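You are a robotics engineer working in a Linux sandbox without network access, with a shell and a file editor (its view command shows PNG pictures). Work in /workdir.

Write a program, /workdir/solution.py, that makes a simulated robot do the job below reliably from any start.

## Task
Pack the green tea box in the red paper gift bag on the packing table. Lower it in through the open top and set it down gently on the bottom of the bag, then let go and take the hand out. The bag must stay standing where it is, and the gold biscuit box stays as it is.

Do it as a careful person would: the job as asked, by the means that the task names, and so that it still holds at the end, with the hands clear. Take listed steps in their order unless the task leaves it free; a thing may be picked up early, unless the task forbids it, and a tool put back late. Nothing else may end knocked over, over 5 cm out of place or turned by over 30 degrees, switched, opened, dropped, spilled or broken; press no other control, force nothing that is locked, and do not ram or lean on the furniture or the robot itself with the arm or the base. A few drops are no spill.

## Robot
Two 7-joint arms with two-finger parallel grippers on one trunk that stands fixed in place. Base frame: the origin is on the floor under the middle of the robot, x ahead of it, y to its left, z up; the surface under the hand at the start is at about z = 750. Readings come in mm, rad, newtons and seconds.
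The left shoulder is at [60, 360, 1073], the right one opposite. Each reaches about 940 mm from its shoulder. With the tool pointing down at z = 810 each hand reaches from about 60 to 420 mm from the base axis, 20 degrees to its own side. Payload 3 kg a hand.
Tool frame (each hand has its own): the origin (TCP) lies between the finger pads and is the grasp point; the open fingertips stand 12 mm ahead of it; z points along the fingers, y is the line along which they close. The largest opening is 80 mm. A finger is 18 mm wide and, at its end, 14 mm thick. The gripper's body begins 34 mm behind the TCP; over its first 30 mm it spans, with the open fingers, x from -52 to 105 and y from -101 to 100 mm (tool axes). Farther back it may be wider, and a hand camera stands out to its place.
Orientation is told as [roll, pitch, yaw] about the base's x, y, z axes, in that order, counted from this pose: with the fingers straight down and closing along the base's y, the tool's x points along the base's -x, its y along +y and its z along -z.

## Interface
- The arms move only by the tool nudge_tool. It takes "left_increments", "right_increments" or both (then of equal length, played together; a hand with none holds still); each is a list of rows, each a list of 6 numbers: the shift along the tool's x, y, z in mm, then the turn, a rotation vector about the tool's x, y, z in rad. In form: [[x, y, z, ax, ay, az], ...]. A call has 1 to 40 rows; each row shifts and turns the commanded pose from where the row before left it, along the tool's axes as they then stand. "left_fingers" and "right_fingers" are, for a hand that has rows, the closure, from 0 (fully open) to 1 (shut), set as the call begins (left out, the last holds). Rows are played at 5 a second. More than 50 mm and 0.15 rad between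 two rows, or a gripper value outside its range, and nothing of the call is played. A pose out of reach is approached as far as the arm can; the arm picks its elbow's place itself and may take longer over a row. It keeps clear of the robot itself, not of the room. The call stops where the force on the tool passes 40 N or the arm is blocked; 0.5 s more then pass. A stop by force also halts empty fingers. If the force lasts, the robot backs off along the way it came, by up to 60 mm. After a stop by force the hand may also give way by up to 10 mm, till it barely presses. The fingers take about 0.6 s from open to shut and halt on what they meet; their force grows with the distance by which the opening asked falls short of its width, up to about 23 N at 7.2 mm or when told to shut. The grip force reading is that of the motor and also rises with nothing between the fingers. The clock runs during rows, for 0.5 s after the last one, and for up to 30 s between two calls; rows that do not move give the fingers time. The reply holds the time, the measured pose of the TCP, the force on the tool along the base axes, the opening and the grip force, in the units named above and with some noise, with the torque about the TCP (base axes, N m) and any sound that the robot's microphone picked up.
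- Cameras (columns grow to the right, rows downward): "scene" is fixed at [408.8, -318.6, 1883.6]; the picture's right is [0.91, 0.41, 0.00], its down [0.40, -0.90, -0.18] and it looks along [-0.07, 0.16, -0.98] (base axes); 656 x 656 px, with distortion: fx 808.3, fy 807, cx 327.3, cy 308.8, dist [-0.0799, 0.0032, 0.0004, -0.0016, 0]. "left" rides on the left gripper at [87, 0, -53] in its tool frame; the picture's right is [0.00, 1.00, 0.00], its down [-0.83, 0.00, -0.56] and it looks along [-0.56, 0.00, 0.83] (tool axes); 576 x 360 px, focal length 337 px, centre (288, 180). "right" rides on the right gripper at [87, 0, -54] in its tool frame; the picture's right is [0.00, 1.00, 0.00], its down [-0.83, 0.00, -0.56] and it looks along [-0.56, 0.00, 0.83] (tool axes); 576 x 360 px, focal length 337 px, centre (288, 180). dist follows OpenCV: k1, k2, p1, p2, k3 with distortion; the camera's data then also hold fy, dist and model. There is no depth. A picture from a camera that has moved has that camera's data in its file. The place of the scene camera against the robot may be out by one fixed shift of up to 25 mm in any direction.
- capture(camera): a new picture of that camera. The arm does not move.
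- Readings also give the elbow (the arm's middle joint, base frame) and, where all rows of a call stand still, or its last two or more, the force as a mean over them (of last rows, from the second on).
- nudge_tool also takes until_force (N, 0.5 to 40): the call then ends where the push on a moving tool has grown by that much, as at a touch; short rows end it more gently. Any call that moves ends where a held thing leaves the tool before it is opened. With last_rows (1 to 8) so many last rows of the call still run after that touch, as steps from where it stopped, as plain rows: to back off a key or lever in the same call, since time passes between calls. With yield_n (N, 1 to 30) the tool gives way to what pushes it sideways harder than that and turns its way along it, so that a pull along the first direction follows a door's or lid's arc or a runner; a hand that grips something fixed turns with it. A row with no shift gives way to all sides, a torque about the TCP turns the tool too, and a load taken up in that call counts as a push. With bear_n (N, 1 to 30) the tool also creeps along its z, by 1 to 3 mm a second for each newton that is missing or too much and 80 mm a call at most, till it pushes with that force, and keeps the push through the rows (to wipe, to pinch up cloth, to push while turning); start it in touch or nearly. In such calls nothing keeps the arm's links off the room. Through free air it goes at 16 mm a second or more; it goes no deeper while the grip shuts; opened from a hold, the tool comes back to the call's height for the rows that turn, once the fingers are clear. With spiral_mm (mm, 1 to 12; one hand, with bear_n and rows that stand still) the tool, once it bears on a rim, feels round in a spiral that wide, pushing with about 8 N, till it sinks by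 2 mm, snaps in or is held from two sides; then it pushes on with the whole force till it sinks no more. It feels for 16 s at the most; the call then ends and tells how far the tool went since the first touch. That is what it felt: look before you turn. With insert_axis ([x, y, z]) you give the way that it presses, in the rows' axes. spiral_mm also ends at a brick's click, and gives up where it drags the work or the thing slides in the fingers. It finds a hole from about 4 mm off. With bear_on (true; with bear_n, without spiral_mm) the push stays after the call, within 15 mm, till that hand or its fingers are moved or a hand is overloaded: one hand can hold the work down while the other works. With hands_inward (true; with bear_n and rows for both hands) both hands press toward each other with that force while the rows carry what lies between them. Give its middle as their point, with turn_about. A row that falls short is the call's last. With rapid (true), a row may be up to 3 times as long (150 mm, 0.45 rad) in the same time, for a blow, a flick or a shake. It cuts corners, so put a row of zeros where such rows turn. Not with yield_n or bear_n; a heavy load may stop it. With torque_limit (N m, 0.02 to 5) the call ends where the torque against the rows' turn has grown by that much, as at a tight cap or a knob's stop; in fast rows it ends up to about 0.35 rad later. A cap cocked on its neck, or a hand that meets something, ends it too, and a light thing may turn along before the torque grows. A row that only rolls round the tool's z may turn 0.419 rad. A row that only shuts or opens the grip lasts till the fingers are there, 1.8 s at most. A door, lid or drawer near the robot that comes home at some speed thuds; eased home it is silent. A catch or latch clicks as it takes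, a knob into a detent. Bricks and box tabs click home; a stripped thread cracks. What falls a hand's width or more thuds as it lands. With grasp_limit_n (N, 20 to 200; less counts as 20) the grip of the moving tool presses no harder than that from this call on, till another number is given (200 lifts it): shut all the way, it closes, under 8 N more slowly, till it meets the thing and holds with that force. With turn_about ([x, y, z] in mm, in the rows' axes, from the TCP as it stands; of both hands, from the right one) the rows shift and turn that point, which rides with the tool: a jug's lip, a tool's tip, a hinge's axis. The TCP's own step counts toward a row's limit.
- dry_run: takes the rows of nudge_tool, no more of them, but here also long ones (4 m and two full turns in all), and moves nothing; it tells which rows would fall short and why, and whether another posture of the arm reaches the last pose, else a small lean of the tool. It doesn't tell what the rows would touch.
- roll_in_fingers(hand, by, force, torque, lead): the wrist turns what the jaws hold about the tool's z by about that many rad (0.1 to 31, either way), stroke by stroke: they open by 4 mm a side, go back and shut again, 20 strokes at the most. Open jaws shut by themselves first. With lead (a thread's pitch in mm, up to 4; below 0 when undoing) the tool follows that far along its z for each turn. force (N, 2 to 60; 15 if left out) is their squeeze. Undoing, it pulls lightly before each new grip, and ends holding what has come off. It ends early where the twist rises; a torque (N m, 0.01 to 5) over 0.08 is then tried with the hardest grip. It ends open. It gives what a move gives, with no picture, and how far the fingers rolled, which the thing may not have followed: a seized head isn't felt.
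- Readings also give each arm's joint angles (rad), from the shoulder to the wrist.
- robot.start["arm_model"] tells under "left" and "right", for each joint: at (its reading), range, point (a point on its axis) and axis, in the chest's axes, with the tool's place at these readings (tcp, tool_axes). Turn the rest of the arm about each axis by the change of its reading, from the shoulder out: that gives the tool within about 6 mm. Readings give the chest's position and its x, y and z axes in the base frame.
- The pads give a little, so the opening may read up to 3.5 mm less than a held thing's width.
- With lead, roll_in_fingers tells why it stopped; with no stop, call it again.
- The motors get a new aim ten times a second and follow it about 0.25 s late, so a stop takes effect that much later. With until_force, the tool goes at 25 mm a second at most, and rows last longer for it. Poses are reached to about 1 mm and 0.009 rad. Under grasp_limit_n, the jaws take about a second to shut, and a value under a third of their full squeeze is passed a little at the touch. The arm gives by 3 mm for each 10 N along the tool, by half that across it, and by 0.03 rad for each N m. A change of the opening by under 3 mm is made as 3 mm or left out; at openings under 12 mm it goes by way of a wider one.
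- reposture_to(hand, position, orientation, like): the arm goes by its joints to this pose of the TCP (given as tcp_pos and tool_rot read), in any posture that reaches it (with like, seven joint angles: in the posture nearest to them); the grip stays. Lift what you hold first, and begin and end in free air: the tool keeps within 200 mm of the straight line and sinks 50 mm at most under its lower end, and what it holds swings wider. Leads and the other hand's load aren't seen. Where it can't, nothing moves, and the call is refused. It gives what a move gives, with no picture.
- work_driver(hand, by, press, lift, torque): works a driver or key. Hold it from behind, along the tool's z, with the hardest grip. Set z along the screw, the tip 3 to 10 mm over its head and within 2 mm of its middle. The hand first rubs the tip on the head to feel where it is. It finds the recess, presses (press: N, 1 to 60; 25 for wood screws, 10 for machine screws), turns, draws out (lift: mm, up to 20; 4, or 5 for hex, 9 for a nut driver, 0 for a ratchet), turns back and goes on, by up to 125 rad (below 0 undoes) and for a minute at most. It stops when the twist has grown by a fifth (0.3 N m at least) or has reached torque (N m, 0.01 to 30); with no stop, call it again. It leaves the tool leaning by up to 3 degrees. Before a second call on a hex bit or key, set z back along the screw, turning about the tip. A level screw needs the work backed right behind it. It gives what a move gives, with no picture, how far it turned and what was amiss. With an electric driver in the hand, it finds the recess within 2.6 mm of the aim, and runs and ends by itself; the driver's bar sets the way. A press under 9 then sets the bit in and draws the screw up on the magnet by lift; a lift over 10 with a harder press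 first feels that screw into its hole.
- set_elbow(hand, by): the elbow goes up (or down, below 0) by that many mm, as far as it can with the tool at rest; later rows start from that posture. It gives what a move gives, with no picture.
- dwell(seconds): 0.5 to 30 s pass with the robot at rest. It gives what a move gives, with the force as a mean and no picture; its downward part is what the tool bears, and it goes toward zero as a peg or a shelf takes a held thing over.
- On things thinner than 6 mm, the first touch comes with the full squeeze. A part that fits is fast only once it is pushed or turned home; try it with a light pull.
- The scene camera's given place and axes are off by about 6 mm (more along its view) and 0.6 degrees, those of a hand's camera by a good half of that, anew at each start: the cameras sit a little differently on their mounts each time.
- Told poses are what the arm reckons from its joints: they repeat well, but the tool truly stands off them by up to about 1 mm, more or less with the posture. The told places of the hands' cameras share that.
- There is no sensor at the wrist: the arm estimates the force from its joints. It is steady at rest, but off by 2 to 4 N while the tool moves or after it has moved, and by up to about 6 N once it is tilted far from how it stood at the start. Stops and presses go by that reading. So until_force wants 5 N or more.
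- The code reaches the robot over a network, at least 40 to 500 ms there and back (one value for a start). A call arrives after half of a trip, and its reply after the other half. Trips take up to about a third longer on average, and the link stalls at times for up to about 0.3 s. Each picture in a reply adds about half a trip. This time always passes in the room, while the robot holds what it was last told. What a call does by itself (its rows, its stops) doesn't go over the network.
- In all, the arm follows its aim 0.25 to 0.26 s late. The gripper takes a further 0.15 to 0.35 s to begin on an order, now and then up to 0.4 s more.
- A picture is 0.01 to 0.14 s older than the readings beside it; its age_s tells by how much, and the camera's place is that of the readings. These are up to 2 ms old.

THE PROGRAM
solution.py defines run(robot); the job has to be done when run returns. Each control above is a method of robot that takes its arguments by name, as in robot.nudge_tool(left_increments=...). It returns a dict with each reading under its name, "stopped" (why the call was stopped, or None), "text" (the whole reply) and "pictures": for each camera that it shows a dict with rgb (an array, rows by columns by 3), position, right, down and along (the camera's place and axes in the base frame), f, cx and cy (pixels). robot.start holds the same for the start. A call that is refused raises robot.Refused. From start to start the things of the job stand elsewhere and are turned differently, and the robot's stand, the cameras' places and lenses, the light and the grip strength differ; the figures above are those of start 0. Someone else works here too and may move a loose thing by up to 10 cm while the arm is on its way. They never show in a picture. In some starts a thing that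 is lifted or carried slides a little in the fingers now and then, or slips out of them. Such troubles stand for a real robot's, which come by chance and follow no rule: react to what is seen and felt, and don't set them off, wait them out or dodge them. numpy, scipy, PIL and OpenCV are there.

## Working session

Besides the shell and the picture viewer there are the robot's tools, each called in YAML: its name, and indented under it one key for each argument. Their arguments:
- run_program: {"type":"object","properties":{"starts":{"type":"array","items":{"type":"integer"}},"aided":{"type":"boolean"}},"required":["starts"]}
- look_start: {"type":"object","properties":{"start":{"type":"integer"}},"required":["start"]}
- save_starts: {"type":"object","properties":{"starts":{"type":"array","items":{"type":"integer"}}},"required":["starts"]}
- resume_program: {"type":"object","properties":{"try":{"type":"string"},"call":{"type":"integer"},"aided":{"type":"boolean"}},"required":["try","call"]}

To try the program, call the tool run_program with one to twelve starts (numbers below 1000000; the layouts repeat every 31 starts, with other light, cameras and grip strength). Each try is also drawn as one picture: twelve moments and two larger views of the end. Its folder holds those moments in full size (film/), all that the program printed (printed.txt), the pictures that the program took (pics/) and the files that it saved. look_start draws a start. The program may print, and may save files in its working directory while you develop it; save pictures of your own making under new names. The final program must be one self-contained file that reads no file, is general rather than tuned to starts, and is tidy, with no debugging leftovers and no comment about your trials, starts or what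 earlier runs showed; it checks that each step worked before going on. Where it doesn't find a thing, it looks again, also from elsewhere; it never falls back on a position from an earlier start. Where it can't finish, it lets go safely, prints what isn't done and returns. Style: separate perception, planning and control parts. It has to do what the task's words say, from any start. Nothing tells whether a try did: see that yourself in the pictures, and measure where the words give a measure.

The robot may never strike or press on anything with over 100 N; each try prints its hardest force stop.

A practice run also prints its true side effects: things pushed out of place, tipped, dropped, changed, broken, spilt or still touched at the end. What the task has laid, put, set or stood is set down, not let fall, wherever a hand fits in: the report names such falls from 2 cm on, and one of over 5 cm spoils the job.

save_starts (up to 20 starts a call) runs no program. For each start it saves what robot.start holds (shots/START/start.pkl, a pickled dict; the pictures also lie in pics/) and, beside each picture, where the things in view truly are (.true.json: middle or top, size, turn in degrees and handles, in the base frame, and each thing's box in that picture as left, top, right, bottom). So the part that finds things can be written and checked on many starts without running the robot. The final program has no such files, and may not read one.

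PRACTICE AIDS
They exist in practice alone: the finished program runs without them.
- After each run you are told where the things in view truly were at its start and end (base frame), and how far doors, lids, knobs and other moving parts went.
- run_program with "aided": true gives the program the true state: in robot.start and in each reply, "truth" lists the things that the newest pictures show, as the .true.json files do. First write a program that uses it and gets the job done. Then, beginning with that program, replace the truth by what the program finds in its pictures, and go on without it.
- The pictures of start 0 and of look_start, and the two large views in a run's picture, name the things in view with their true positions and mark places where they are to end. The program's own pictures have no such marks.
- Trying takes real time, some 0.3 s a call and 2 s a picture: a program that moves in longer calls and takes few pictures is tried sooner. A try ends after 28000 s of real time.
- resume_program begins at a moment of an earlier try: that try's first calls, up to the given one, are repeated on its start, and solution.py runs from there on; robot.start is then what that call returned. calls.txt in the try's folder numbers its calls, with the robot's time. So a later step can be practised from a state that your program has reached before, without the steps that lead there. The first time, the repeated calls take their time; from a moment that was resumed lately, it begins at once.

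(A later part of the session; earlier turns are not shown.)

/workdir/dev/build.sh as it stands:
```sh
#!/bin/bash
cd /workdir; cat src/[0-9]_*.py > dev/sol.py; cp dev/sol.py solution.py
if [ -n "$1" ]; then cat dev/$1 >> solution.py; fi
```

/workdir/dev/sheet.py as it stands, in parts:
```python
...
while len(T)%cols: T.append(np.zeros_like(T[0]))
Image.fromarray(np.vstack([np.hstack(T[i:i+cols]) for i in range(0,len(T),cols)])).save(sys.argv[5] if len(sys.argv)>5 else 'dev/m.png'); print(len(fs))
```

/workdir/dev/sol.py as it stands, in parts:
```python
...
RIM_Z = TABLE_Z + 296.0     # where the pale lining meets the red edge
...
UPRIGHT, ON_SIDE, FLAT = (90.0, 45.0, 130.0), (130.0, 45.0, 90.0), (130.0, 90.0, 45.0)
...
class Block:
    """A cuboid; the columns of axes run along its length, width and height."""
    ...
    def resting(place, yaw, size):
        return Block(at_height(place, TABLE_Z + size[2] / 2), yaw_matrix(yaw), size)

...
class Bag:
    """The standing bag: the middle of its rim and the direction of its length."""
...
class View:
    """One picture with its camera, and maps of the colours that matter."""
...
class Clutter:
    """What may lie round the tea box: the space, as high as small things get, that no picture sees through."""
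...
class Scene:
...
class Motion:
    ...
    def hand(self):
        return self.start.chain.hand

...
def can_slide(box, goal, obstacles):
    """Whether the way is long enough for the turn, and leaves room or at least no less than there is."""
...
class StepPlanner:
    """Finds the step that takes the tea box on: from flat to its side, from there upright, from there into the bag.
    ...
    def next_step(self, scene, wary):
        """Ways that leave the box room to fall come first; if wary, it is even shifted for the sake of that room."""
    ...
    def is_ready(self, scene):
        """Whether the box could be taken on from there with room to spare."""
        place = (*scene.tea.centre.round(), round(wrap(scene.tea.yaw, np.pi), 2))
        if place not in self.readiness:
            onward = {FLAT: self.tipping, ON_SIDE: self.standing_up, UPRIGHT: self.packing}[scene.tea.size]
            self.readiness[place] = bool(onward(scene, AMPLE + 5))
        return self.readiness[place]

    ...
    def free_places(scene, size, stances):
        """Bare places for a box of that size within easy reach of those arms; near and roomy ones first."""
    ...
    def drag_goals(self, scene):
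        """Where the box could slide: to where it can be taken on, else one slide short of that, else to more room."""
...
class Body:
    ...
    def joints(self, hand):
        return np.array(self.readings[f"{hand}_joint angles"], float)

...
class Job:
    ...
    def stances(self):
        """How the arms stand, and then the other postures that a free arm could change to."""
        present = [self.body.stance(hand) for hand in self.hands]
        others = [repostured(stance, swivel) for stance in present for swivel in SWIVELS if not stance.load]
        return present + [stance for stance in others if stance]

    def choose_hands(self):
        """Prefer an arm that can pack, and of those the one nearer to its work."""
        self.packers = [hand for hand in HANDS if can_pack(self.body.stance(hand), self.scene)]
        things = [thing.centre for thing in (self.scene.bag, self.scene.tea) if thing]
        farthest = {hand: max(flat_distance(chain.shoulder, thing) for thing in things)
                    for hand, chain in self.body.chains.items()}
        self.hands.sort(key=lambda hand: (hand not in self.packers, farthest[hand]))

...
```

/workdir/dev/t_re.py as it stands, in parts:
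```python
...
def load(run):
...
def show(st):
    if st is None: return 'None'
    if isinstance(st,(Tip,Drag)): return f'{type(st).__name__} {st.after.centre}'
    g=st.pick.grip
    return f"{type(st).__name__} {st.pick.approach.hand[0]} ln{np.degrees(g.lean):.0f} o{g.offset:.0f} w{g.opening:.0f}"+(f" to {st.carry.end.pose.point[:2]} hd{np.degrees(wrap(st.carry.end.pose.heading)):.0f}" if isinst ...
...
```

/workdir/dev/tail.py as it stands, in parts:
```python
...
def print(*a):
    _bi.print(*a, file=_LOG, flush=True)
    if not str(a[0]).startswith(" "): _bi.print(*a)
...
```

```bash
cd /workdir; head -c 1500 dev/tail_drop.py; echo; echo ------; tail -n 30 dev/tail_drop.py; echo -----; tail -n 25 dev/tail_slip.py; bash dev/build.sh tail.py; tail -n 3 solution.py; cp -r src dev/src_v11
```

```text
# ---------------- development tail ----------------
import pickle as _pickle, time as _time
np.set_printoptions(suppress=True, linewidth=200, precision=1)
_PICS = []
import builtins as _bi
_LOG = open("log.txt", "w")
def print(*a):
    _bi.print(*a, file=_LOG, flush=True)
    if not str(a[0]).startswith(" "): _bi.print(*a)
def _truth(reply):
    t = reply.get("truth")
    if not t: return ""
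    out = []
    for x in (t["things"] if isinstance(t, dict) else t):
        if x["name"] == "tea box": out.append(f"tea {x.get('centre')} y{x.get('yaw')} t{x.get('tilt')}")
        if x["name"] == "red gift bag": out.append(f"bag {np.mean(x['corners'], axis=0) if 'corners' in x else x.get('centre')} top {x.get('top_z')}")
    return " TRUE " + "; ".join(out)
_nudge = Body.nudge
def nudge(self, hand, rows, **o):
    try: return _nudge(self, hand, rows, **o)
    finally:
        r = self.readings; p = self.pose(hand)
        print(f"  t{r['time']:.0f} {hand[0]} {len(rows)}r {p.point} hd{np.degrees(wrap(p.heading)):.0f} ln{np.degrees(p.lean):.0f} w{r[hand+'_gripper_width']} F{r[hand+'_wrist_force']} q{np.round(r[hand+'_joint angles'],2).tolist()}", (r['stopped'] or '')[:110], ('TEXT ' + ' | '.join(l for l in r['text'].split('\n') if not l.startswith(('left_', 'right_', 'chest', 'time')))[:400]) if any(k in r['text'] for k in ('short', 'reach', 'sound', 'heard', 'thud', 'block')) else '')
Body.nudge = nudge
def picture(self, camera):
    r = self.robot.capture(camera=camera); p = dict(r
------
def assume(self, st):
    h = st.chain.hand; q = self.joints(h); _assume(self, st)
    if np.abs(st.joints - q).max() > 0.1: print(f"  reposture {h} {np.round(q, 2).tolist()} -> {np.round(self.joints(h), 2).tolist()} asked {np.round(st.joints, 2).tolist()} t{self.readings['time']}")
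Body.assume = assume
def run(robot):
    try: Job(robot).run()
    finally: _pickle.dump(_PICS, open("pics.pkl", "wb"))
_pack = Job.pack
_DROPPED = []
def pack(self, step):
    if _DROPPED: return _pack(self, step)
    _DROPPED.append(1)
    body, hand = self.body, self.pick_up(step.pick, step.lift)
    body.move(hand, step.lift.waypoints[:1], GENTLE_PACE)
    body.move(hand, step.lift.waypoints[1:])
    rng = np.random.default_rng(int(abs(body.pose(hand).point).sum() * 100) + SEED)
    here = body.pose(hand)
    for _ in range(200):
        shift = rng.uniform(0, 0.7) * at_height(self.scene.bag.centre - here.point, 0) + rng.normal(0, 30, 3) * [1, 1, 0]
        pose = replace(here.shifted(shift), roll=rng.choice([-1, 1]) * rng.uniform(0.55, 0.8), heading=here.heading + rng.uniform(-0.8, 0.8))
        centre = at_height(body.loads[hand].carried_by(pose).centre, 800)
        if self.scene.bag.block.distance(centre) < 50 or (self.scene.gold and self.scene.gold.distance(centre) < 50): continue
        m = follow(body.stance(hand), [pose])
        if m and m.keeps_clear(self.scene.bystanders, 10): break
    else: print("nodrop"); return self.put_down(hand, self.taken_from)
    self.travel(m)
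    body.set_fingers(hand, 80.0); body.move(hand, [here]); print("DROPPED")
    raise Slip(pose.point)
Job.pack = pack
SEED = 1
-----
def run(robot):
    job = Job(robot); body = job.body
    job.measure_bag()
    for k in range(5):
        job.measure_boxes()
        if job.scene.tea.size != UPRIGHT: break
        st = body.stance(job.hands[0]); hand = st.chain.hand
        lean, off, depth = GRIP
        pick = next(filter(None, (plan_pick(st, Grip(job.scene.tea.yaw + f, np.radians(lean), off, depth, 66.0), job.scene, 1.0) for f in (0, np.pi))), None)
        if not pick: print("nopick"); break
        job.make_room(pick.approach, pick.descent, pick.lift)
        body.set_fingers(hand, 66.0); body.move(hand, pick.approach.waypoints + pick.descent.waypoints)
        job.view(hand)
        body.take(hand, job.scene.tea.seen_from(body.tool(hand)))
        p0 = body.pose(hand); out = [f"F{body.readings[hand+'_grip_force']}"]
        try:
            for z in [*range(0, 60, 20), *range(60, 331, 45), 250, 150, 50, 10]:
                body.move(hand, [p0.shifted(z * UP)]); t = _tea(body.readings)
                d = np.array(t["centre"]) - body.pose(hand).point
                out.append(f"{z}:u{d @ direction(p0.heading):.0f},h{d[2]:.0f},t{t['tilt']}")
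            body.touch_down(hand)
        except Setback as s: out.append(str(s))
        print("L", " ".join(out))
        body.set_fingers(hand, 66.0); body.move(hand, [body.pose(hand).backed(80)])
GRIP = (0, 0, 27)
def run(robot):
    try: Job(robot).run()
    finally: _pickle.dump(_PICS, open("pics.pkl", "wb"))
```

run_program:
  starts: [152,167,169,153,131,148]

```text
start 152: the program ran to its end; ended at 170 s after 62 calls; force stops 0; side effects: none; picture: runs/050_start152/film.png
truly, at the start (base frame, mm): tea box middle [538.0, 642.0, 815.0], turned -83.0 degrees; red gift bag middle [501.0, 250.0, 883.0]; red cord middle [437.0, 254.0, 1009.0]
truly, at the end (base frame, mm): tea box middle [485.0, 198.0, 816.0], turned 2.0 degrees; red gift bag middle [501.0, 250.0, 883.0]; red cord middle [437.0, 254.0, 1009.0]
Pack h130 l ln22 o28 w70 gap25 room12 waryFalse views4 cpu0
Setback: the box slipped out of the fingers.
Move h130 l ln0 o0 w70 gap37 to [610. 660.] waryTrue views2 cpu4
Pack h130 l ln22 o28 w70 gap51 room107 waryFalse views7 cpu0
The tea box is packed in the bag.

start 167: the program ran to its end; ended at 287 s after 93 calls; force stops 0; side effects: none; picture: runs/050_start167/film.png
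truly, at the start (base frame, mm): tea box middle [470.0, -90.0, 815.0], turned -94.0 degrees; red gift bag middle [501.0, -350.0, 883.0]; red cord middle [437.0, -346.0, 1009.0]
truly, at the end (base frame, mm): tea box middle [493.0, -295.0, 816.0], turned 172.0 degrees; red gift bag middle [502.0, -350.0, 883.0]; red cord middle [437.0, -346.0, 1009.0]
Move h130 l ln0 o0 w54 gap2 to [400. -30.] waryFalse views5 cpu18
Pack h130 r ln22 o28 w70 gap34 room56 waryFalse views10 cpu1
Setback: the box slipped out of the fingers.
Move h90 l ln-35 o45 w70 gap9 to [580.8 113. ] waryTrue views3 cpu16
Setback: the box slipped out of the fingers.
Move h130 r ln0 o0 w70 gap65 to [580.  90.] waryTrue views2 cpu6
Pack h130 r ln22 o28 w70 gap45 room134 waryFalse views6 cpu0
The tea box is packed in the bag.

start 169: the program ran to its end; ended at 99 s after 29 calls; force stops 0; side effects: none; picture: runs/050_start169/film.png
truly, at the start (base frame, mm): tea box middle [480.0, -5.0, 815.0], turned -148.0 degrees; red gift bag middle [501.0, -350.0, 883.0]; red cord middle [437.0, -346.0, 1009.0]; red cord middle [582.0, -355.0, 928.0]
truly, at the end (base frame, mm): tea box middle [491.0, -293.0, 816.0], turned 172.0 degrees; red gift bag middle [501.0, -350.0, 883.0]; red cord middle [436.0, -347.0, 1009.0]; red cord middle [582.0, -355.0, 928.0]
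Pack h130 r ln22 o28 w70 gap56 room92 waryFalse views4 cpu0
The tea box is packed in the bag.

start 153: the program ran to its end; ended at 137 s after 54 calls; force stops 0; side effects: none; picture: runs/050_start153/film.png
truly, at the start (base frame, mm): tea box middle [593.0, -32.0, 815.0], turned 65.0 degrees; red gift bag middle [501.0, -350.0, 883.0]; red cord middle [437.0, -346.0, 1009.0]; red cord middle [582.0, -355.0, 928.0]
truly, at the end (base frame, mm): tea box middle [488.0, -295.0, 816.0], turned 172.0 degrees; red gift bag middle [501.0, -350.0, 883.0]; red cord middle [437.0, -347.0, 1009.0]; red cord middle [582.0, -355.0, 928.0]
Pack h130 r ln22 o28 w70 gap21 room137 waryFalse views4 cpu0
Setback: the box slipped out of the fingers.
Move h130 r ln0 o0 w70 gap45 to [670. -60.] waryTrue views2 cpu0
Pack h130 r ln22 o28 w70 gap19 room206 waryFalse views6 cpu0
The tea box is packed in the bag.

start 131: the program ran to its end; ended at 1304 s after 407 calls; force stops 0; side effects: none; picture: runs/050_start131/film.png
truly, at the start (base frame, mm): tea box middle [378.0, 330.0, 815.0], turned -90.0 degrees; red gift bag middle [501.0, 50.0, 883.0]; red cord middle [437.0, 54.0, 1009.0]
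truly, at the end (base frame, mm): tea box middle [484.0, -1.0, 816.0], turned -178.0 degrees; red gift bag middle [501.0, 50.0, 883.0]; red cord middle [437.0, 54.0, 1009.0]
Pack h130 r ln22 o28 w70 gap18 room88 waryFalse views5 cpu0
Setback: the box slipped out of the fingers.
Move h130 l ln-35 o0 w70 gap35 to [400. 360.] waryTrue views3 cpu17
Pack h130 l ln22 o28 w70 gap39 room113 waryFalse views8 cpu1
Setback: the box slipped out of the fingers.
Drag r gap15 ln15 [253.6 301.5 772.5] y45.0 to [310.  240.  772.5] y75.0
Setback: no arm finds a way to take the box into the bag.
Setback: no arm finds a way to take the box into the bag.
Setback: no arm finds a way to take the box into the bag.
Setback: no arm finds a way to take the box into the bag.
Drag r gap17 ln-15 [305.7 243.1 772.5] y72.4 to [310.  -90.  772.5] y12.4
Drag l gap30 ln-15 [296.6 -69.8 772.5] y36.4 to [ 340.  -270.   772.5] y6.4
Tip l gap25 ln0 [ 345.8 -251.4  772.5] y12.2 to [ 328.8 -173.2  795. ] y12.2
Move h90 l ln0 o0 w70 gap31 to [ 340. -240.] waryTrue views16 cpu3
Move h90 r ln35 o-45 w70 gap44 to [ 451.3 -278.6] waryTrue views20 cpu21
Pack h130 r ln22 o28 w70 gap38 room127 waryTrue views24 cpu22
Setback: the box slipped out of the fingers.
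Drag l gap13 ln-15 [ 259.8 -162.5  772.5] y-16.9 to [ 340.  -270.   772.5] y13.1
Tip l gap26 ln0 [ 336.3 -267.6  772.5] y9.0 to [ 323.8 -188.6  795. ] y9.0
Move h90 r ln0 o35 w70 gap24 to [ 434.6 -294.5] waryTrue views9 cpu3
Move h90 r ln-45 o45 w70 gap31 to [ 418.6 -283.5] waryTrue views13 cpu10
Setback: the box slipped out of the fingers.
Move h90 r ln-35 o45 w70 gap20 to [ 331.7 -248.5] waryTrue views2 cpu17
Setback: the box slipped out of the fingers.
Move h90 r ln0 o0 w70 gap31 to [ 460. -270.] waryTrue views2 cpu13
Move h90 l ln-35 o45 w70 gap35 to [ 527.1 -302. ] waryTrue views6 cpu30
Setback: the box slipped out of the fingers.
Pack h130 r ln22 o28 w70 gap53 room101 waryTrue views2 cpu6
Setback: the box slipped out of the fingers.
Pack h130 r ln22 o28 w70 gap53 room102 waryTrue views2 cpu6
Setback: the box slipped out of the fingers.
Move h90 r ln-45 o45 w70 gap44 to [ 418.5 -283.7] waryTrue views3 cpu9
Pack h130 r ln22 o28 w70 gap36 room105 waryTrue views7 cpu10
The tea box is packed in the bag.

start 148: the program ran to its end; ended at 328 s after 108 calls; force stops 0; side effects: none; picture: runs/050_start148/film.png
truly, at the start (base frame, mm): tea box middle [515.0, 140.0, 815.0], turned -113.0 degrees; red gift bag middle [551.0, -100.0, 883.0]; red cord middle [487.0, -96.0, 1009.0]; red cord middle [632.0, -105.0, 928.0]
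truly, at the end (base frame, mm): tea box middle [534.0, -43.0, 816.0], turned 171.0 degrees; red gift bag middle [551.0, -100.0, 883.0]; red cord middle [486.0, -96.0, 1009.0]; red cord middle [632.0, -105.0, 928.0]
Move h130 l ln20 o0 w54 gap8 to [700. 300.] waryFalse views5 cpu2
Setback: the box did not come to stand (stopped in row 3 (left hand): the force on the tool changed by as much as was asked; the commanded pose now lies on the row's line, as far along as the tool got).
Move h130 l ln20 o0 w54 gap8 to [430. 180.] waryFalse views3 cpu4
Pack h130 r ln22 o28 w70 gap29 room84 waryFalse views8 cpu0
Setback: the box slipped out of the fingers.
Move h90 r ln35 o-45 w70 gap11 to [334.7  67.6] waryTrue views3 cpu7
Pack h130 l ln22 o28 w70 gap39 room132 waryTrue views7 cpu13
The tea box is packed in the bag.
```

```bash
cd /workdir; sed -n '14,75p' runs/050_start148/log.txt | cut -c1-230
```

```text
  t14 l 15r [ 369.3  440.9 1326.4] hd-150 ln-0 w80.0 F[1.0, -0.4, -0.5] q[-0.1, -0.66, -0.1, 2.02, -0.06, 1.78, 0.34]  
  t17 r 14r [ 456.   164.6 1193.1] hd-23 ln-26 w80.0 F[-0.3, -1.3, 1.2] q[0.7, 0.28, 0.42, 1.46, -0.57, 1.42, -1.56]  
  pic1 right
    sight_box: tea [513.9 142.6 815. ] y66.5 m0.98 True
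    sight_box: gold [590.7 184.3 815. ] y89.5 m0.55 True
  t21 r 8r [ 532.   181.8 1194. ] hd2 ln-26 w80.0 F[-0.6, 0.6, -1.2] q[0.58, 0.36, 0.44, 1.4, -0.55, 1.18, -2.05]  
  pic2 right
    sight_box: gold [596.5 210.1 815. ] y11.3 m0.11 True
Move h130 l ln20 o0 w54 gap8 to [700. 300.] waryFalse views5 cpu2
  t24 l 4r [ 369.5  440.8 1326.4] hd-150 ln-0 w54.1 F[0.8, 0.3, -1.1] q[-0.1, -0.66, -0.09, 2.02, -0.06, 1.78, 0.34]  
    plan_giving_way: [ 270.2 -118.7 1326. ]
  t28 r 15r [ 269.7 -117.2 1327.5] hd2 ln0 w80.0 F[-0.1, 0.0, -0.6] q[0.52, -0.67, 0.2, 2.01, 0.13, 1.79, -2.47]  
  reposture left [-0.1, -0.66, -0.09, 2.02, -0.06, 1.78, 0.34] -> [-0.58, -0.67, 0.18, 2.02, 0.12, 1.79, 0.12] asked [-0.61, -0.68, 0.2, 2.02, 0.13, 1.79, 0.11] t30.1
  t37 l 29r [525.5 169.3 951.6] hd66 ln20 w54.1 F[-0.5, 1.3, 1.7] q[0.2, 0.07, 0.1, 2.32, 0.46, 0.85, -2.0]  
  pic4 left
    refit: [515.3 138.5 815. ] y67.0 m1.00
  t42 l 19r [514.9 138.8 870.4] hd67 ln20 w54.1 F[-0.6, 1.1, 0.6] q[0.23, 0.24, 0.16, 2.35, 0.55, 0.63, -2.05]  
  pic5 left
    sight_held_box: d[-0.7 -0.2  0.1] swing-0.8
  t45 l 5r [514.9 138.9 870.6] hd67 ln20 w44.0 F[-0.8, 1.4, 0.5] q[0.23, 0.24, 0.16, 2.35, 0.55, 0.63, -2.05]  
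  t53 l 38r [699.6 300.1 891.6] hd-23 ln20 w43.5 F[-6.9, 0.3, 13.7] q[0.05, 0.69, 0.09, 1.48, -0.16, 1.31, -3.35]  
  pic6 left
    sight_held_box: None
  t55 l 18r [700.2 300.  891.6] hd-23 ln20 w43.5 F[-1.2, -0.7, 0.5] q[0.04, 0.69, 0.1, 1.49, -0.16, 1.31, -3.35] stopped in row 3 (left hand): the force on the tool changed by as much as was asked; the commanded pose now li 
  t57 l 18r [699.9 299.9 891.5] hd-23 ln20 w43.5 F[-1.8, 0.8, 0.3] q[0.04, 0.69, 0.1, 1.49, -0.16, 1.3, -3.35] stopped in row 4 (left hand): the force on the tool changed by as much as was asked; the commanded pose now li 
  t58 l 18r [700.1 300.  891.6] hd-23 ln20 w43.5 F[-0.9, 0.2, 0.1] q[0.04, 0.69, 0.1, 1.49, -0.16, 1.3, -3.35] stopped in row 3 (left hand): the force on the tool changed by as much as was asked; the commanded pose now li 
  t60 l 18r [700.2 300.  891.6] hd-23 ln20 w43.5 F[-1.2, 0.3, 0.3] q[0.04, 0.69, 0.1, 1.49, -0.16, 1.31, -3.35] stopped in row 3 (left hand): the force on the tool changed by as much as was asked; the commanded pose now li 
Setback: the box did not come to stand (stopped in row 3 (left hand): the force on the tool changed by as much as was asked; the commanded pose now lies on the row's line, as far along as the tool got).
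  t68 l 37r [514.9 139.2 890.6] hd67 ln20 w43.5 F[-0.7, -0.6, 12.7] q[0.16, 0.19, 0.22, 2.36, 0.51, 0.66, -2.01]  
  pic7 left
    sight_held_box: d[ 0.2  1.4 21.9] swing-0.5
  t70 l 4r [514.8 139.  890.1] hd66 ln20 w43.4 F[0.2, 0.4, 1.7] q[0.16, 0.19, 0.22, 2.36, 0.52, 0.65, -2.02] stopped in row 4 (left hand): the force on the tool changed by as much as was asked; the commanded pose now li 
  t72 l 4r [513.5 139.6 890.1] hd66 ln20 w56.3 F[-1.5, 1.7, 1.4] q[0.16, 0.19, 0.22, 2.36, 0.5, 0.66, -2.01]  
  t74 l 4r [524.7 166.6 969.5] hd67 ln20 w56.3 F[-0.4, -0.1, 1.8] q[0.12, 0.03, 0.19, 2.32, 0.44, 0.87, -1.97]  
  t76 l 4r [ 525.5  167.2 1103.6] hd67 ln19 w56.3 F[-0.2, 0.1, 1.1] q[0.11, -0.14, 0.16, 2.15, 0.39, 1.19, -1.86]  
  t78 r 8r [ 494.5  -93.2 1269.2] hd-4 ln-26 w80.0 F[0.4, 0.2, 0.0] q[0.39, -0.37, 0.2, 2.07, -0.22, 1.09, -2.42]  
  pic8 right
    fit_rim: [ 549.7  -95.9 1046. ] y86.4 m0.94 len905 ends195
    sight_box: None
    plan_giving_way: [ 377.3  401.5 1326. ]
  t83 l 15r [ 379.1  401.5 1327.3] hd96 ln0 w56.3 F[-0.4, -1.0, 0.1] q[-0.14, -0.64, 0.01, 2.01, 0.0, 1.78, -1.6]  
  t87 r 14r [ 463.7  151.9 1193.4] hd-23 ln-25 w80.0 F[-0.8, -0.6, -0.4] q[0.58, 0.27, 0.53, 1.49, -0.59, 1.41, -1.56]  
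  pic9 right
    sight_box: tea [514. 138. 815.] y66.5 m0.97 True
    sight_box: gold [591.2 185.4 815. ] y89.4 m0.54 True
  t90 r 8r [ 532.2  181.5 1194. ] hd2 ln-26 w80.0 F[-1.2, -0.3, -0.1] q[0.51, 0.39, 0.55, 1.38, -0.61, 1.21, -2.02]  
  pic10 right
    sight_box: gold [591.  181.4 815. ] y89.5 m0.34 True
Move h130 l ln20 o0 w54 gap8 to [430. 180.] waryFalse views3 cpu4
  t96 l 4r [ 379.3  401.3 1327.3] hd96 ln0 w53.4 F[0.6, 1.1, -0.2] q[-0.14, -0.64, 0.01, 2.01, 0.0, 1.78, -1.6]  
    plan_giving_way: [ 270.2 -118.7 1326. ]
  t100 r 15r [ 272.2 -118.9 1326. ] hd2 ln0 w80.0 F[-1.3, 0.2, 0.1] q[0.37, -0.69, 0.28, 2.01, 0.18, 1.8, -2.56]  
  t104 l 17r [526.1 165.1 950.2] hd67 ln20 w53.4 F[-1.4, 0.7, 1.8] q[0.17, 0.07, 0.14, 2.32, 0.47, 0.84, -2.0]  
  pic12 left
    refit: [515.  133.5 815. ] y66.9 m1.00
  t109 l 19r [515.4 134.2 870.9] hd67 ln20 w53.4 F[0.6, 0.7, 2.4] q[0.21, 0.24, 0.19, 2.34, 0.52, 0.63, -2.02]  
  pic13 left
    sight_held_box: d[-0.6 -0.2  0.3] swing-0.7
  t112 l 5r [515.6 134.2 870.7] hd67 ln20 w44.0 F[0.1, 0.8, 2.3] q[0.21, 0.24, 0.19, 2.34, 0.52, 0.63, -2.02]  
  t116 l 15r [431.3 180.1 892.2] hd67 ln19 w43.4 F[-0.1, -1.3, 15.8] q[0.19, -0.04, 0.2, 2.65, 0.61, 0.62, -2.11]  
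  pic14 left
    sight_held_box: d[11.1  1.4 18.8] swing-1.2
```

```bash
cd /workdir; grep -n "^Move\|^Pack\|^Drag\|^Tip\|Setback" runs/050_start131/log.txt | head -12 | cut -c1-100; awk 'NR>=75 && NR<=200' runs/050_start131/log.txt | cut -c1-170
```

```text
22:Pack h130 r ln22 o28 w70 gap18 room88 waryFalse views5 cpu0
34:Setback: the box slipped out of the fingers.
50:Move h130 l ln-35 o0 w70 gap35 to [400. 360.] waryTrue views3 cpu17
81:Pack h130 l ln22 o28 w70 gap39 room113 waryFalse views8 cpu1
92:Setback: the box slipped out of the fingers.
105:Drag r gap15 ln15 [253.6 301.5 772.5] y45.0 to [310.  240.  772.5] y75.0
140:Setback: no arm finds a way to take the box into the bag.
160:Setback: no arm finds a way to take the box into the bag.
180:Setback: no arm finds a way to take the box into the bag.
200:Setback: no arm finds a way to take the box into the bag.
220:Drag r gap17 ln-15 [305.7 243.1 772.5] y72.4 to [310.  -90.  772.5] y12.4
244:Drag l gap30 ln-15 [296.6 -69.8 772.5] y36.4 to [ 340.  -270.   772.5] y6.4
    sight_box: tea [400.9 360.1 815. ] y45.7 m0.97 True
    sight_box: gold [527.4 329.6 815. ] y90.0 m0.91 False
  t138 l 40r [ 452.   342.  1194.2] hd60 ln-26 w56.3 F[1.3, 0.3, 0.6] q[0.22, -0.63, 0.01, 2.42, -0.44, 1.24, -1.75]  
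  t141 l 10r [ 472.3  329.1 1193.6] hd0 ln-26 w56.3 F[1.2, 0.4, 0.0] q[0.54, -0.78, -0.36, 2.54, -0.44, 0.93, -2.73]  
  pic15 left
    sight_box: gold [527.  331.6 815. ] y89.8 m0.67 True
Pack h130 l ln22 o28 w70 gap39 room113 waryFalse views8 cpu1
  t143 l 4r [ 472.2  329.  1193.6] hd0 ln-26 w70.3 F[1.1, 0.3, 0.0] q[0.54, -0.78, -0.36, 2.54, -0.44, 0.93, -2.73]  
  t147 l 17r [404.4 361.8 949.5] hd46 ln22 w70.3 F[1.0, -0.2, 2.3] q[0.48, -0.3, -0.6, 2.66, 0.1, 1.03, -2.48]  
  pic17 left
    refit: [399.  356.8 815. ] y45.4 m0.99
  t152 l 19r [380.  336.6 871.2] hd45 ln22 w70.3 F[1.4, -0.6, 2.1] q[0.56, -0.14, -0.61, 2.79, 0.26, 0.77, -2.6]  
  pic18 left
    sight_held_box: d[-0.8  0.1 -0.6] swing-0.6
  t154 l 5r [379.9 336.8 870.9] hd45 ln22 w44.4 F[1.4, -0.5, 2.1] q[0.56, -0.14, -0.61, 2.79, 0.26, 0.77, -2.6]  
  t156 l 6r [381.1 340.2 931. ] hd46 ln22 w44.4 F[2.0, -1.3, -2.0] q[0.48, -0.34, -0.56, 2.76, 0.1, 0.96, -2.44]  
  t159 l 12r [ 380.4  340.5 1172.3] hd46 ln22 w14.0 F[2.6, -0.4, 1.0] q[0.44, -0.64, -0.42, 2.35, 0.06, 1.63, -2.22] stopped in row 11 (left hand): the held thing left th
Setback: the box slipped out of the fingers.
  t161 l 4r [ 380.3  340.4 1172.6] hd46 ln22 w55.9 F[2.3, -0.5, 1.2] q[0.44, -0.64, -0.42, 2.35, 0.06, 1.63, -2.22]  
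  t165 l 14r [ 445.8   54.2 1269.8] hd-3 ln-26 w55.9 F[-0.1, 0.2, -0.6] q[0.72, -0.42, 0.03, 2.12, -0.3, 1.11, -2.35]  
  pic19 left
    fit_rim: [ 501.2   51.2 1046. ] y86.9 m0.97 len975 ends265
    sight_box: tea [327.7 287.  815. ] y50.0 m0.26 False
  t169 l 14r [ 324.8  340.6 1194.2] hd0 ln-25 w55.9 F[2.0, 1.1, 0.3] q[0.54, -1.34, -0.24, 2.78, -0.44, 1.29, -2.67]  
  pic20 left
    sight_box: tea [254.7 304.  772.5] y44.7 m0.97 False
  t175 l 26r [ 293.5  264.9 1133. ] hd135 ln-26 w55.9 F[2.1, -1.0, 1.7] q[-0.21, -0.83, 0.55, 2.51, 0.11, 1.75, -0.68]  
  pic21 left
    sight_box: tea [253.6 301.5 772.5] y45.0 m0.98 True
    sight_box: gold [492.6 348.  815. ] y70.0 m0.34 False
Drag r gap15 ln15 [253.6 301.5 772.5] y45.0 to [310.  240.  772.5] y75.0
  t179 r 4r [ 318.9 -172.1 1326.7] hd-120 ln-0 w63.6 F[0.1, -2.3, -0.6] q[0.67, -0.65, -0.02, 2.01, -0.02, 1.78, -0.4]  
    plan_giving_way: [ 342.9  509.5 1326. ]
  t183 l 15r [ 343.3  510.9 1324.7] hd-175 ln-1 w55.9 F[1.7, 0.0, 1.2] q[-0.64, -0.65, 0.09, 2.02, 0.05, 1.78, -0.47]  
  t188 r 25r [268.7 297.3 891.2] hd-15 ln15 w63.6 F[1.3, -0.8, -1.5] q[1.08, 0.66, 0.16, 1.6, 0.2, 0.92, -1.8]  
  pic22 right
    refit: [257.1 301.8 772.5] y44.4 m0.99
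  t192 r 13r [257.1 301.7 827.5] hd-16 ln15 w63.6 F[1.3, -1.0, 1.0] q[0.93, 0.8, 0.36, 1.6, 0.01, 0.81, -1.69]  
  t196 r 19r [252.3 303.7 808.1] hd-16 ln15 w63.7 F[0.8, -0.1, 2.2] q[0.95, 0.83, 0.35, 1.59, -0.0, 0.78, -1.68] stopped in row 19 (right hand): the force on the tool cha
  t205 r 40r [305.4 240.9 807.9] hd14 ln15 w62.7 F[-0.5, 1.9, 14.4] q[0.77, 0.8, 0.43, 1.66, -0.14, 0.91, -2.18]  
  t206 r 4r [305.2 237.7 885.3] hd14 ln15 w63.6 F[0.3, -0.1, -0.1] q[0.72, 0.66, 0.48, 1.68, -0.1, 1.02, -2.19]  
  t209 r 6r [ 283.8  250.9 1102.7] hd14 ln15 w63.6 F[0.5, -1.8, -1.0] q[0.71, 0.47, 0.58, 1.41, -0.03, 1.47, -2.13]  
    plan_giving_way: [ 337.4 -200.7 1326. ]
  t214 r 21r [ 337.  -200.5 1326.8] hd31 ln0 w63.6 F[1.7, -0.3, 0.0] q[0.44, -0.65, 0.05, 2.02, 0.03, 1.78, -3.2]  
  t221 l 32r [ 446.9   54.1 1269.4] hd-3 ln-26 w55.9 F[1.6, 0.8, -0.1] q[0.34, -0.44, 0.34, 2.12, -0.13, 1.08, -2.48]  
  pic23 left
    fit_rim: [ 501.3   51.  1046. ] y86.9 m0.98 len980 ends270
    sight_box: tea [304.  247.7 772.5] y72.2 m0.97 False
  t225 l 14r [ 292.   185.6 1132.3] hd75 ln-26 w55.9 F[1.3, -0.4, 1.1] q[0.13, -0.89, 0.6, 2.57, 0.02, 1.48, -1.34]  
  pic24 left
    sight_box: tea [305.  245.1 772.5] y72.1 m0.98 True
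    sight_box: gold [399.7 161.3 815. ] y84.9 m0.39 True
  t229 l 14r [ 528.5  274.4 1194.2] hd90 ln-26 w55.9 F[1.1, -1.2, 1.5] q[-0.27, -0.23, 0.56, 1.99, -0.31, 1.48, -1.25]  
  pic25 left
    sight_box: gold [526.  330.5 815. ] y-89.7 m0.92 True
  t235 l 8r [ 484.8  190.1 1136.2] hd90 ln-26 w55.9 F[1.7, -1.1, 0.3] q[-0.23, -0.25, 0.7, 2.11, -0.25, 1.43, -1.06]  
  pic26 left
  t239 l 14r [ 305.   368.8 1135.5] hd90 ln-26 w55.9 F[2.0, -1.3, 0.9] q[-0.07, -1.05, 0.28, 2.75, -0.21, 1.46, -1.48]  
  pic27 left
  t242 l 14r [ 126.   115.7 1133.2] hd90 ln-38 w55.9 F[1.6, -1.3, 1.2] q[0.16, -1.02, 0.93, 2.38, 0.24, 1.97, -0.93]  
  pic28 left
    plan_giving_way: [ 375.1 -304.7 1326. ]
  t246 r 15r [ 375.8 -304.4 1325.6] hd-46 ln0 w63.6 F[0.1, 0.0, 0.1] q[0.02, -0.66, 0.09, 2.02, 0.06, 1.78, -2.24]  
  t249 l 8r [ 305.2   10.8 1136.6] hd90 ln-25 w55.9 F[2.0, 0.0, 1.7] q[-0.36, -0.59, 1.18, 2.05, 0.2, 1.65, -0.91]  
  pic29 left
Setback: no arm finds a way to take the box into the bag.
  t260 l 20r [ 447.2   53.2 1270.2] hd-3 ln-25 w55.9 F[0.9, 1.0, 0.4] q[0.12, -0.49, 0.51, 2.11, -0.0, 1.08, -2.57]  
  pic30 left
    fit_rim: [ 501.2   51.4 1046. ] y86.9 m0.98 len980 ends270
    sight_box: tea [303.9 248.  772.5] y72.3 m0.98 False
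  t264 l 14r [ 288.1  193.6 1132.5] hd72 ln-26 w55.9 F[1.5, -0.5, 0.5] q[-0.04, -1.05, 0.71, 2.6, 0.15, 1.48, -1.54]  
  pic31 left
    sight_box: tea [304.9 245.  772.5] y72.2 m0.98 True
    sight_box: gold [400.1 169.1 815. ] y85.4 m0.40 True
  t268 l 14r [ 527.5  274.9 1193.3] hd90 ln-26 w55.9 F[1.8, -0.6, 1.3] q[-0.68, -0.34, 0.9, 2.0, -0.18, 1.45, -1.36]  
  pic32 left
    sight_box: gold [525.6 330.3 815. ] y89.6 m0.91 True
  t273 l 8r [ 484.6  189.3 1136. ] hd90 ln-26 w55.9 F[1.6, 0.3, 1.4] q[-0.6, -0.38, 1.02, 2.12, -0.09, 1.4, -1.19]  
  pic33 left
  t276 l 14r [ 305.   370.2 1135.4] hd90 ln-26 w55.9 F[2.1, -0.8, 0.8] q[-0.28, -1.12, 0.42, 2.75, -0.07, 1.43, -1.64]  
  pic34 left
  t280 l 14r [ 124.  116. 1133.] hd90 ln-38 w55.9 F[3.2, -1.1, 1.5] q[0.0, -1.22, 0.98, 2.37, 0.32, 2.04, -1.12]  
  pic35 left
  t283 l 8r [ 305.3    9.6 1136.8] hd90 ln-26 w55.9 F[1.8, -0.7, 0.9] q[-0.54, -0.89, 1.21, 2.03, 0.4, 1.73, -1.14]  
  pic36 left
Setback: no arm finds a way to take the box into the bag.
  t293 l 20r [ 446.    55.1 1268.7] hd-3 ln-26 w55.9 F[0.6, -0.1, 0.3] q[-0.1, -0.57, 0.66, 2.12, 0.15, 1.08, -2.69]  
  pic37 left
    fit_rim: [ 501.2   51.7 1046. ] y86.9 m0.96 len960 ends250
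    sight_box: tea [304.1 248.1 772.5] y72.2 m0.97 False
  t297 l 14r [ 287.9  191.7 1132.9] hd72 ln-26 w55.9 F[1.5, -0.2, 0.9] q[-0.21, -1.18, 0.8, 2.58, 0.28, 1.53, -1.7]  
  pic38 left
    sight_box: tea [304.7 245.  772.5] y72.2 m0.98 True
    sight_box: gold [399.3 159.2 815. ] y85.5 m0.40 True
  t301 l 14r [ 525.   277.1 1193.3] hd90 ln-25 w55.9 F[2.1, -1.7, 1.7] q[-0.98, -0.56, 1.07, 2.02, 0.05, 1.42, -1.57]  
  pic39 left
    sight_box: gold [525.6 330.3 815. ] y89.7 m0.91 True
  t306 l 8r [ 485.3  189.7 1135.3] hd90 ln-26 w55.9 F[1.3, -1.3, 1.7] q[-0.87, -0.64, 1.18, 2.12, 0.14, 1.4, -1.41]  
  pic40 left
  t310 l 14r [ 304.8  369.9 1135.9] hd90 ln-26 w55.9 F[2.4, -1.1, 1.7] q[-0.46, -1.21, 0.55, 2.75, 0.07, 1.44, -1.8]  
  pic41 left
  t314 l 14r [ 124.9  115.2 1134.6] hd90 ln-37 w55.9 F[2.1, -1.8, 1.2] q[-0.11, -1.37, 0.99, 2.35, 0.37, 2.09, -1.27]  
  pic42 left
  t316 l 8r [ 305.1   10.7 1136.5] hd90 ln-26 w55.9 F[0.9, -1.2, 0.4] q[-0.63, -1.07, 1.19, 2.01, 0.52, 1.81, -1.27]  
  pic43 left
Setback: no arm finds a way to take the box into the bag.
  t327 l 20r [ 446.    55.6 1269.7] hd-3 ln-26 w55.9 F[1.2, 0.6, -0.8] q[-0.27, -0.66, 0.77, 2.12, 0.29, 1.11, -2.79]  
  pic44 left
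    fit_rim: [ 501.2   51.5 1046. ] y86.9 m0.97 len975 ends265
    sight_box: tea [303.9 248.  772.5] y72.2 m0.97 False
  t331 l 14r [ 287.4  191.3 1132.8] hd72 ln-26 w55.9 F[1.9, -1.0, 1.5] q[-0.33, -1.31, 0.85, 2.58, 0.39, 1.58, -1.82]  
  pic45 left
    sight_box: tea [304.9 245.  772.5] y72.2 m0.97 True
    sight_box: gold [399.2 155.9 815. ] y85.0 m0.41 True
  t335 l 14r [ 525.9  276.8 1193.8] hd90 ln-26 w55.9 F[0.7, -0.5, 0.4] q[-1.14, -0.75, 1.13, 2.01, 0.22, 1.45, -1.72]  
  pic46 left
    sight_box: gold [525.6 330.5 815. ] y90.0 m0.91 True
  t341 l 8r [ 484.8  189.8 1135.2] hd90 ln-26 w55.9 F[0.8, -0.4, 0.7] q[-1.0, -0.85, 1.2, 2.11, 0.33, 1.45, -1.58]  
  pic47 left
  t344 l 14r [ 304.6  369.6 1136.9] hd90 ln-26 w55.9 F[0.8, -0.3, 0.6] q[-0.6, -1.3, 0.63, 2.75, 0.18, 1.46, -1.93]  
  pic48 left
  t349 l 14r [ 125.2  115.4 1132. ] hd90 ln-38 w55.9 F[1.8, -1.8, 0.3] q[0.29, -0.88, 0.87, 2.39, 0.18, 1.94, -0.78]  
  pic49 left
  t352 l 8r [ 305.4   10.6 1136.7] hd90 ln-26 w55.9 F[2.0, -0.5, 0.3] q[-0.13, -0.37, 1.05, 2.05, 0.03, 1.62, -0.74]  
  pic50 left
Setback: no arm finds a way to take the box into the bag.
```

```bash
cd /workdir; awk 'NR>=200 && NR<=222' runs/050_start131/log.txt | cut -c1-170; ls shots | tr '\n' ' '; cat > /tmp/t6.py <<'EOF'
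import sys; sys.path.insert(0,'dev')
from t_re import *
P=pickle.load(open('runs/050_start131/pics.pkl','rb'))
class R: pass
r=R(); r.start=pickle.load(open("shots/131/start.pkl",'rb')); j=Job(r)
tea=Block.resting([304.9,245],np.radians(72.2),FLAT); gold=Block.resting([525.6,330.3],np.radians(89.6),UPRIGHT); bag=Bag(np.array([501.2,51.4,RIM_Z]),np.radians(86.9-180))
ims=[]
for a,b in ((30,36),(44,50),(51,57)):
    V=[View(P[k],True,j.mounts[P[k]['cam']]) for k in range(a,b+1)]
    j.scene=sc=Scene(bag,tea,gold,Clutter(V,tea)); j.body.readings=P[b]['state']; j.choose_hands(); S=j.stances(); pl=StepPlanner(S,j.packers)
    print(a,[(s.chain.hand[0],s.joints.round(1).tolist()) for s in S])
    F=pl.free_places(sc,FLAT,S)[:150]; G=[Block.resting(p,tea.yaw+np.radians(t),FLAT) for p in F for t in (0,30,-30,60,-60,89)]
    D=[g for g in G if can_slide(tea,g,sc.bystanders)]; Rd=[g for g in G if pl.is_ready(replace(sc,tea=g))]
    print(len(F),len(D),len(Rd),[g.centre[:2].tolist() for g in Rd[:10]]); GG=list(islice(pl.drag_goals(sc),40)); print('goals',[(g.centre[:2].tolist(),round(np.degrees(g.yaw))) for g in GG])
    print(show(pl.next_step(sc,True)),flush=True)
    im=cv2.cvtColor(np.clip(sc.clutter.rooms[0]*3+40*(sc.clutter.rooms[0]>0),0,255).astype(np.uint8),cv2.COLOR_GRAY2BGR)
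    for g in D: cv2.circle(im,tuple(((g.centre[:2]-sc.clutter.corner)/5).astype(int)[::-1].tolist()),1,(255,0,0),-1)
    for g in Rd: cv2.circle(im,tuple(((g.centre[:2]-sc.clutter.corner)/5).astype(int)[::-1].tolist()),1,(0,255,0),-1)
    cv2.circle(im,tuple(((tea.centre[:2]-sc.clutter.corner)/5).astype(int)[::-1].tolist()),3,(0,0,255),-1)
    ims.append(im[:150][::-1,::-1])
cv2.imwrite('dev/m.png',cv2.resize(np.vstack(ims),None,fx=2,fy=2,interpolation=cv2.INTER_NEAREST))
EOF
ls shots/131 >/dev/null && python3 /tmp/t6.py
```

```text
Setback: no arm finds a way to take the box into the bag.
  t361 l 14r [ 556.5   48.6 1268.8] hd177 ln-26 w55.9 F[1.0, -1.7, -0.1] q[0.14, 0.71, 0.84, 0.61, -0.23, 2.31, 0.74]  
  pic51 left
    fit_rim: [ 500.4   48.9 1046. ] y86.9 m0.97 len975 ends265
    sight_box: tea [304.4 242.1 772.5] y73.2 m0.85 False
  t365 l 14r [ 357.1  228.1 1132.6] hd162 ln-26 w55.9 F[2.1, -1.4, 0.6] q[-0.47, -0.59, 0.71, 2.29, 0.27, 1.77, -0.26]  
  pic52 left
    sight_box: tea [305.7 243.1 772.5] y72.4 m0.98 True
    sight_box: gold [479.4 326.5 815. ] y-90.0 m0.24 False
  t369 l 14r [ 581.3  329.2 1193.3] hd180 ln-26 w55.9 F[1.7, -2.4, 0.7] q[-0.62, 0.27, 0.79, 1.45, -0.12, 1.95, 0.18]  
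  pic53 left
    sight_box: gold [527.5 329.5 815. ] y-89.8 m0.92 True
  t374 l 8r [ 540.4  243.3 1136.1] hd180 ln-26 w55.9 F[2.7, -1.3, -0.1] q[-0.58, 0.13, 0.83, 1.75, 0.02, 1.74, 0.26]  
  pic54 left
  t378 l 14r [ 359.2  422.  1135.4] hd-179 ln-26 w55.9 F[1.4, -2.0, 0.3] q[-0.73, -0.56, 0.47, 2.35, 0.1, 1.73, -0.38]  
  pic55 left
  t381 l 8r [ 254.5  244.  1132.8] hd180 ln-38 w55.9 F[3.6, -1.4, 0.0] q[-0.51, -0.83, 0.65, 2.45, 0.38, 2.07, -0.13]  
  pic56 left
  t383 l 8r [ 360.7   62.8 1137.2] hd180 ln-26 w55.9 F[2.2, -2.2, 1.2] q[-0.72, -0.57, 1.12, 2.05, 0.62, 1.83, 0.23]  
  pic57 left
Drag r gap17 ln-15 [305.7 243.1 772.5] y72.4 to [310.  -90.  772.5] y12.4
    plan_giving_way: [ 368.7  444.5 1326. ]
  t389 l 15r [ 367.5  445.3 1326.2] hd-177 ln0 w55.9 F[1.4, -2.4, 0.8] q[-0.74, -0.7, 0.27, 2.02, 0.18, 1.8, -0.45]  
0 1 10 11 12 13 14 146 147 148 149 15 150 151 152 153 154 155 156 157 158 159 16 160 161 162 163 164 165 166 167 168 169 17 18 19 2 20 21 22 23 24 25 26 27 28 29 3 30 31 32 33 34 35 36 37 38 39 4 5 6 7 8 9 ls: cannot access 'shots/131': No such file or directory
```

```bash
cd /workdir; sed -i 's#shots/131/start.pkl#shots/38/start.pkl#; s#r=R(); r.start=\(.*\); j=Job(r)#r=R(); r.start=\1; j=Job(r)#' /tmp/t6.py; python3 - <<'EOF'
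import pickle
for s in (7,38):
    d=pickle.load(open(f'/workdir/shots/{s}/start.pkl','rb')); print(d['chest position'],d['arm_model']['left']['point'][0])
EOF
python3 /tmp/t6.py
```

```text
[-0.0, 0.0, 1073.1] [60.0, 360.0, 0.0]
[-0.0, -0.0, 1073.0] [60.0, 360.0, 0.0]
30 [('l', [-0.5, -0.9, 1.2, 2.0, 0.4, 1.7, -1.1]), ('r', [0.0, -0.7, 0.1, 2.0, 0.1, 1.8, -2.2]), ('l', [-0.4, -0.6, 1.2, 2.0, 0.2, 1.6, -0.9]), ('l', [-0.6, -1.1, 1.2, 2.0, 0.5, 1.8, -1.3]), ('l', [0.2, -0.2, 0.8, 2.1, -0.1, 1.6, -0.6]), ('r', [0.3, -0.7, -0.1, 2.0, -0.1, 1.8, -2.1]), ('r', [-0.2, -0.7, 0.2, 2.0, 0.1, 1.8, -2.3]), ('r', [0.8, -0.7, -0.4, 2.0, -0.3, 1.8, -1.8])]
65 108 0 []
goals []
None
44 [('l', [-0.1, -0.4, 1.1, 2.1, 0.0, 1.6, -0.7]), ('r', [0.0, -0.7, 0.1, 2.0, 0.1, 1.8, -2.2]), ('l', [-0.4, -0.6, 1.2, 2.0, 0.2, 1.6, -0.9]), ('l', [-0.6, -1.1, 1.2, 2.0, 0.5, 1.8, -1.3]), ('l', [0.2, -0.2, 0.8, 2.1, -0.1, 1.6, -0.6]), ('r', [0.3, -0.7, -0.1, 2.0, -0.1, 1.8, -2.1]), ('r', [-0.2, -0.7, 0.2, 2.0, 0.1, 1.8, -2.3]), ('r', [0.9, -0.7, -0.4, 2.0, -0.3, 1.8, -1.8])]
67 114 1 [[730.0, 390.0]]
goals []
None
51 [('l', [-0.7, -0.6, 1.1, 2.1, 0.6, 1.8, 0.2]), ('r', [0.0, -0.7, 0.1, 2.0, 0.1, 1.8, -2.2]), ('l', [-0.4, -0.3, 0.9, 2.1, 0.5, 1.7, 0.4]), ('l', [-0.9, -0.8, 1.2, 2.0, 0.7, 2.0, 0.1]), ('l', [0.2, -0.2, 0.4, 2.1, 0.3, 1.6, 0.5]), ('r', [0.3, -0.7, -0.1, 2.0, -0.1, 1.8, -2.1]), ('r', [-0.2, -0.7, 0.2, 2.0, 0.1, 1.8, -2.3]), ('r', [0.8, -0.7, -0.4, 2.0, -0.3, 1.8, -1.8])]
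95 310 8 [[310.0, -90.0], [310.0, -120.0], [310.0, -180.0], [310.0, -150.0], [310.0, -210.0], [340.0, -210.0], [340.0, -240.0], [310.0, -240.0]]
goals [([310.0, -90.0], 12), ([310.0, -120.0], 12), ([310.0, -180.0], 12), ([310.0, -150.0], 12), ([310.0, -210.0], 12), ([310.0, -240.0], 12), ([280.0, 270.0], 72), ([280.0, 240.0], 72), ([280.0, 210.0], 72), ([280.0, 180.0], 72), ([280.0, 150.0], 72), ([280.0, 150.0], 102), ([280.0, 150.0], 42), ([310.0, 90.0], 132), ([310.0, 90.0], 12), ([280.0, 120.0], 72), ([280.0, 120.0], 102), ([280.0, 120.0], 42), ([310.0, 60.0], 42), ([310.0, 60.0], 132), ([310.0, 60.0], 12), ([280.0, 90.0], 72), ([280.0, 90.0], 102), ([280.0, 90.0], 42), ([280.0, 90.0], 132), ([280.0, 90.0], 12), ([310.0, 600.0], 102)]
Drag [310.  -90.  772.5]
```

View /workdir/dev/m.png

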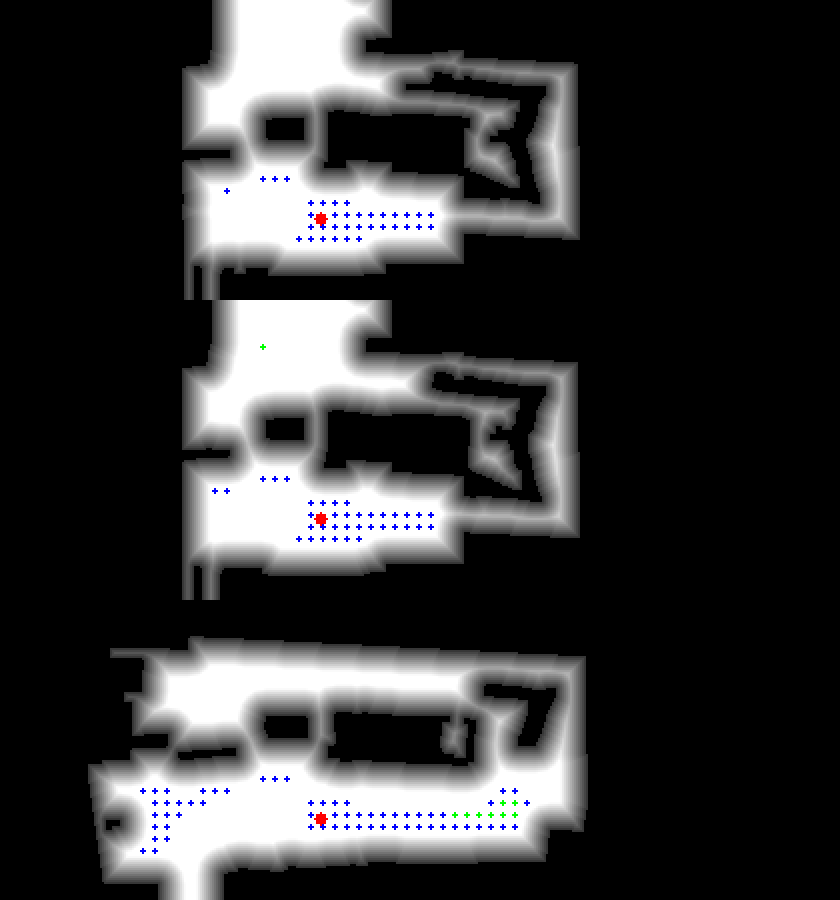

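```bash
cd /workdir; tail -n 22 dev/tail_shelf.py; python3 - <<'EOF'
import cv2,numpy as np,glob
ims=[cv2.resize(cv2.imread(glob.glob(f'/workdir/shots/{s}/pics/*scene.png')[0]),(480,480)) for s in (0,1,7,28,24,10)]
cv2.imwrite('/workdir/dev/m.png',np.vstack([np.hstack(ims[:3]),np.hstack(ims[3:])]))
EOF
```

```text
import pickle
def run(robot):
    body = Body(robot); hand = "left"; P = []
    body.move("right", [Pose(np.array([300, -130, 1326.]), np.pi, 0.0)])
    for p, hd, ln in (((520, 330, 1350), 100, 45), ((520, 330, 1550), 100, 50), ((720, 300, 1350), 85, 45), ((720, 300, 1200), 85, 60)):
        m = plan_travel(body.stance(hand), Pose(np.array(p, float), np.radians(hd), np.radians(ln)), [])
        if not m: print("no plan", p); continue
        body.move(hand, m.waypoints); P.append(dict(body.picture(hand)))
    pickle.dump(P, open("pics.pkl", "wb"))
```

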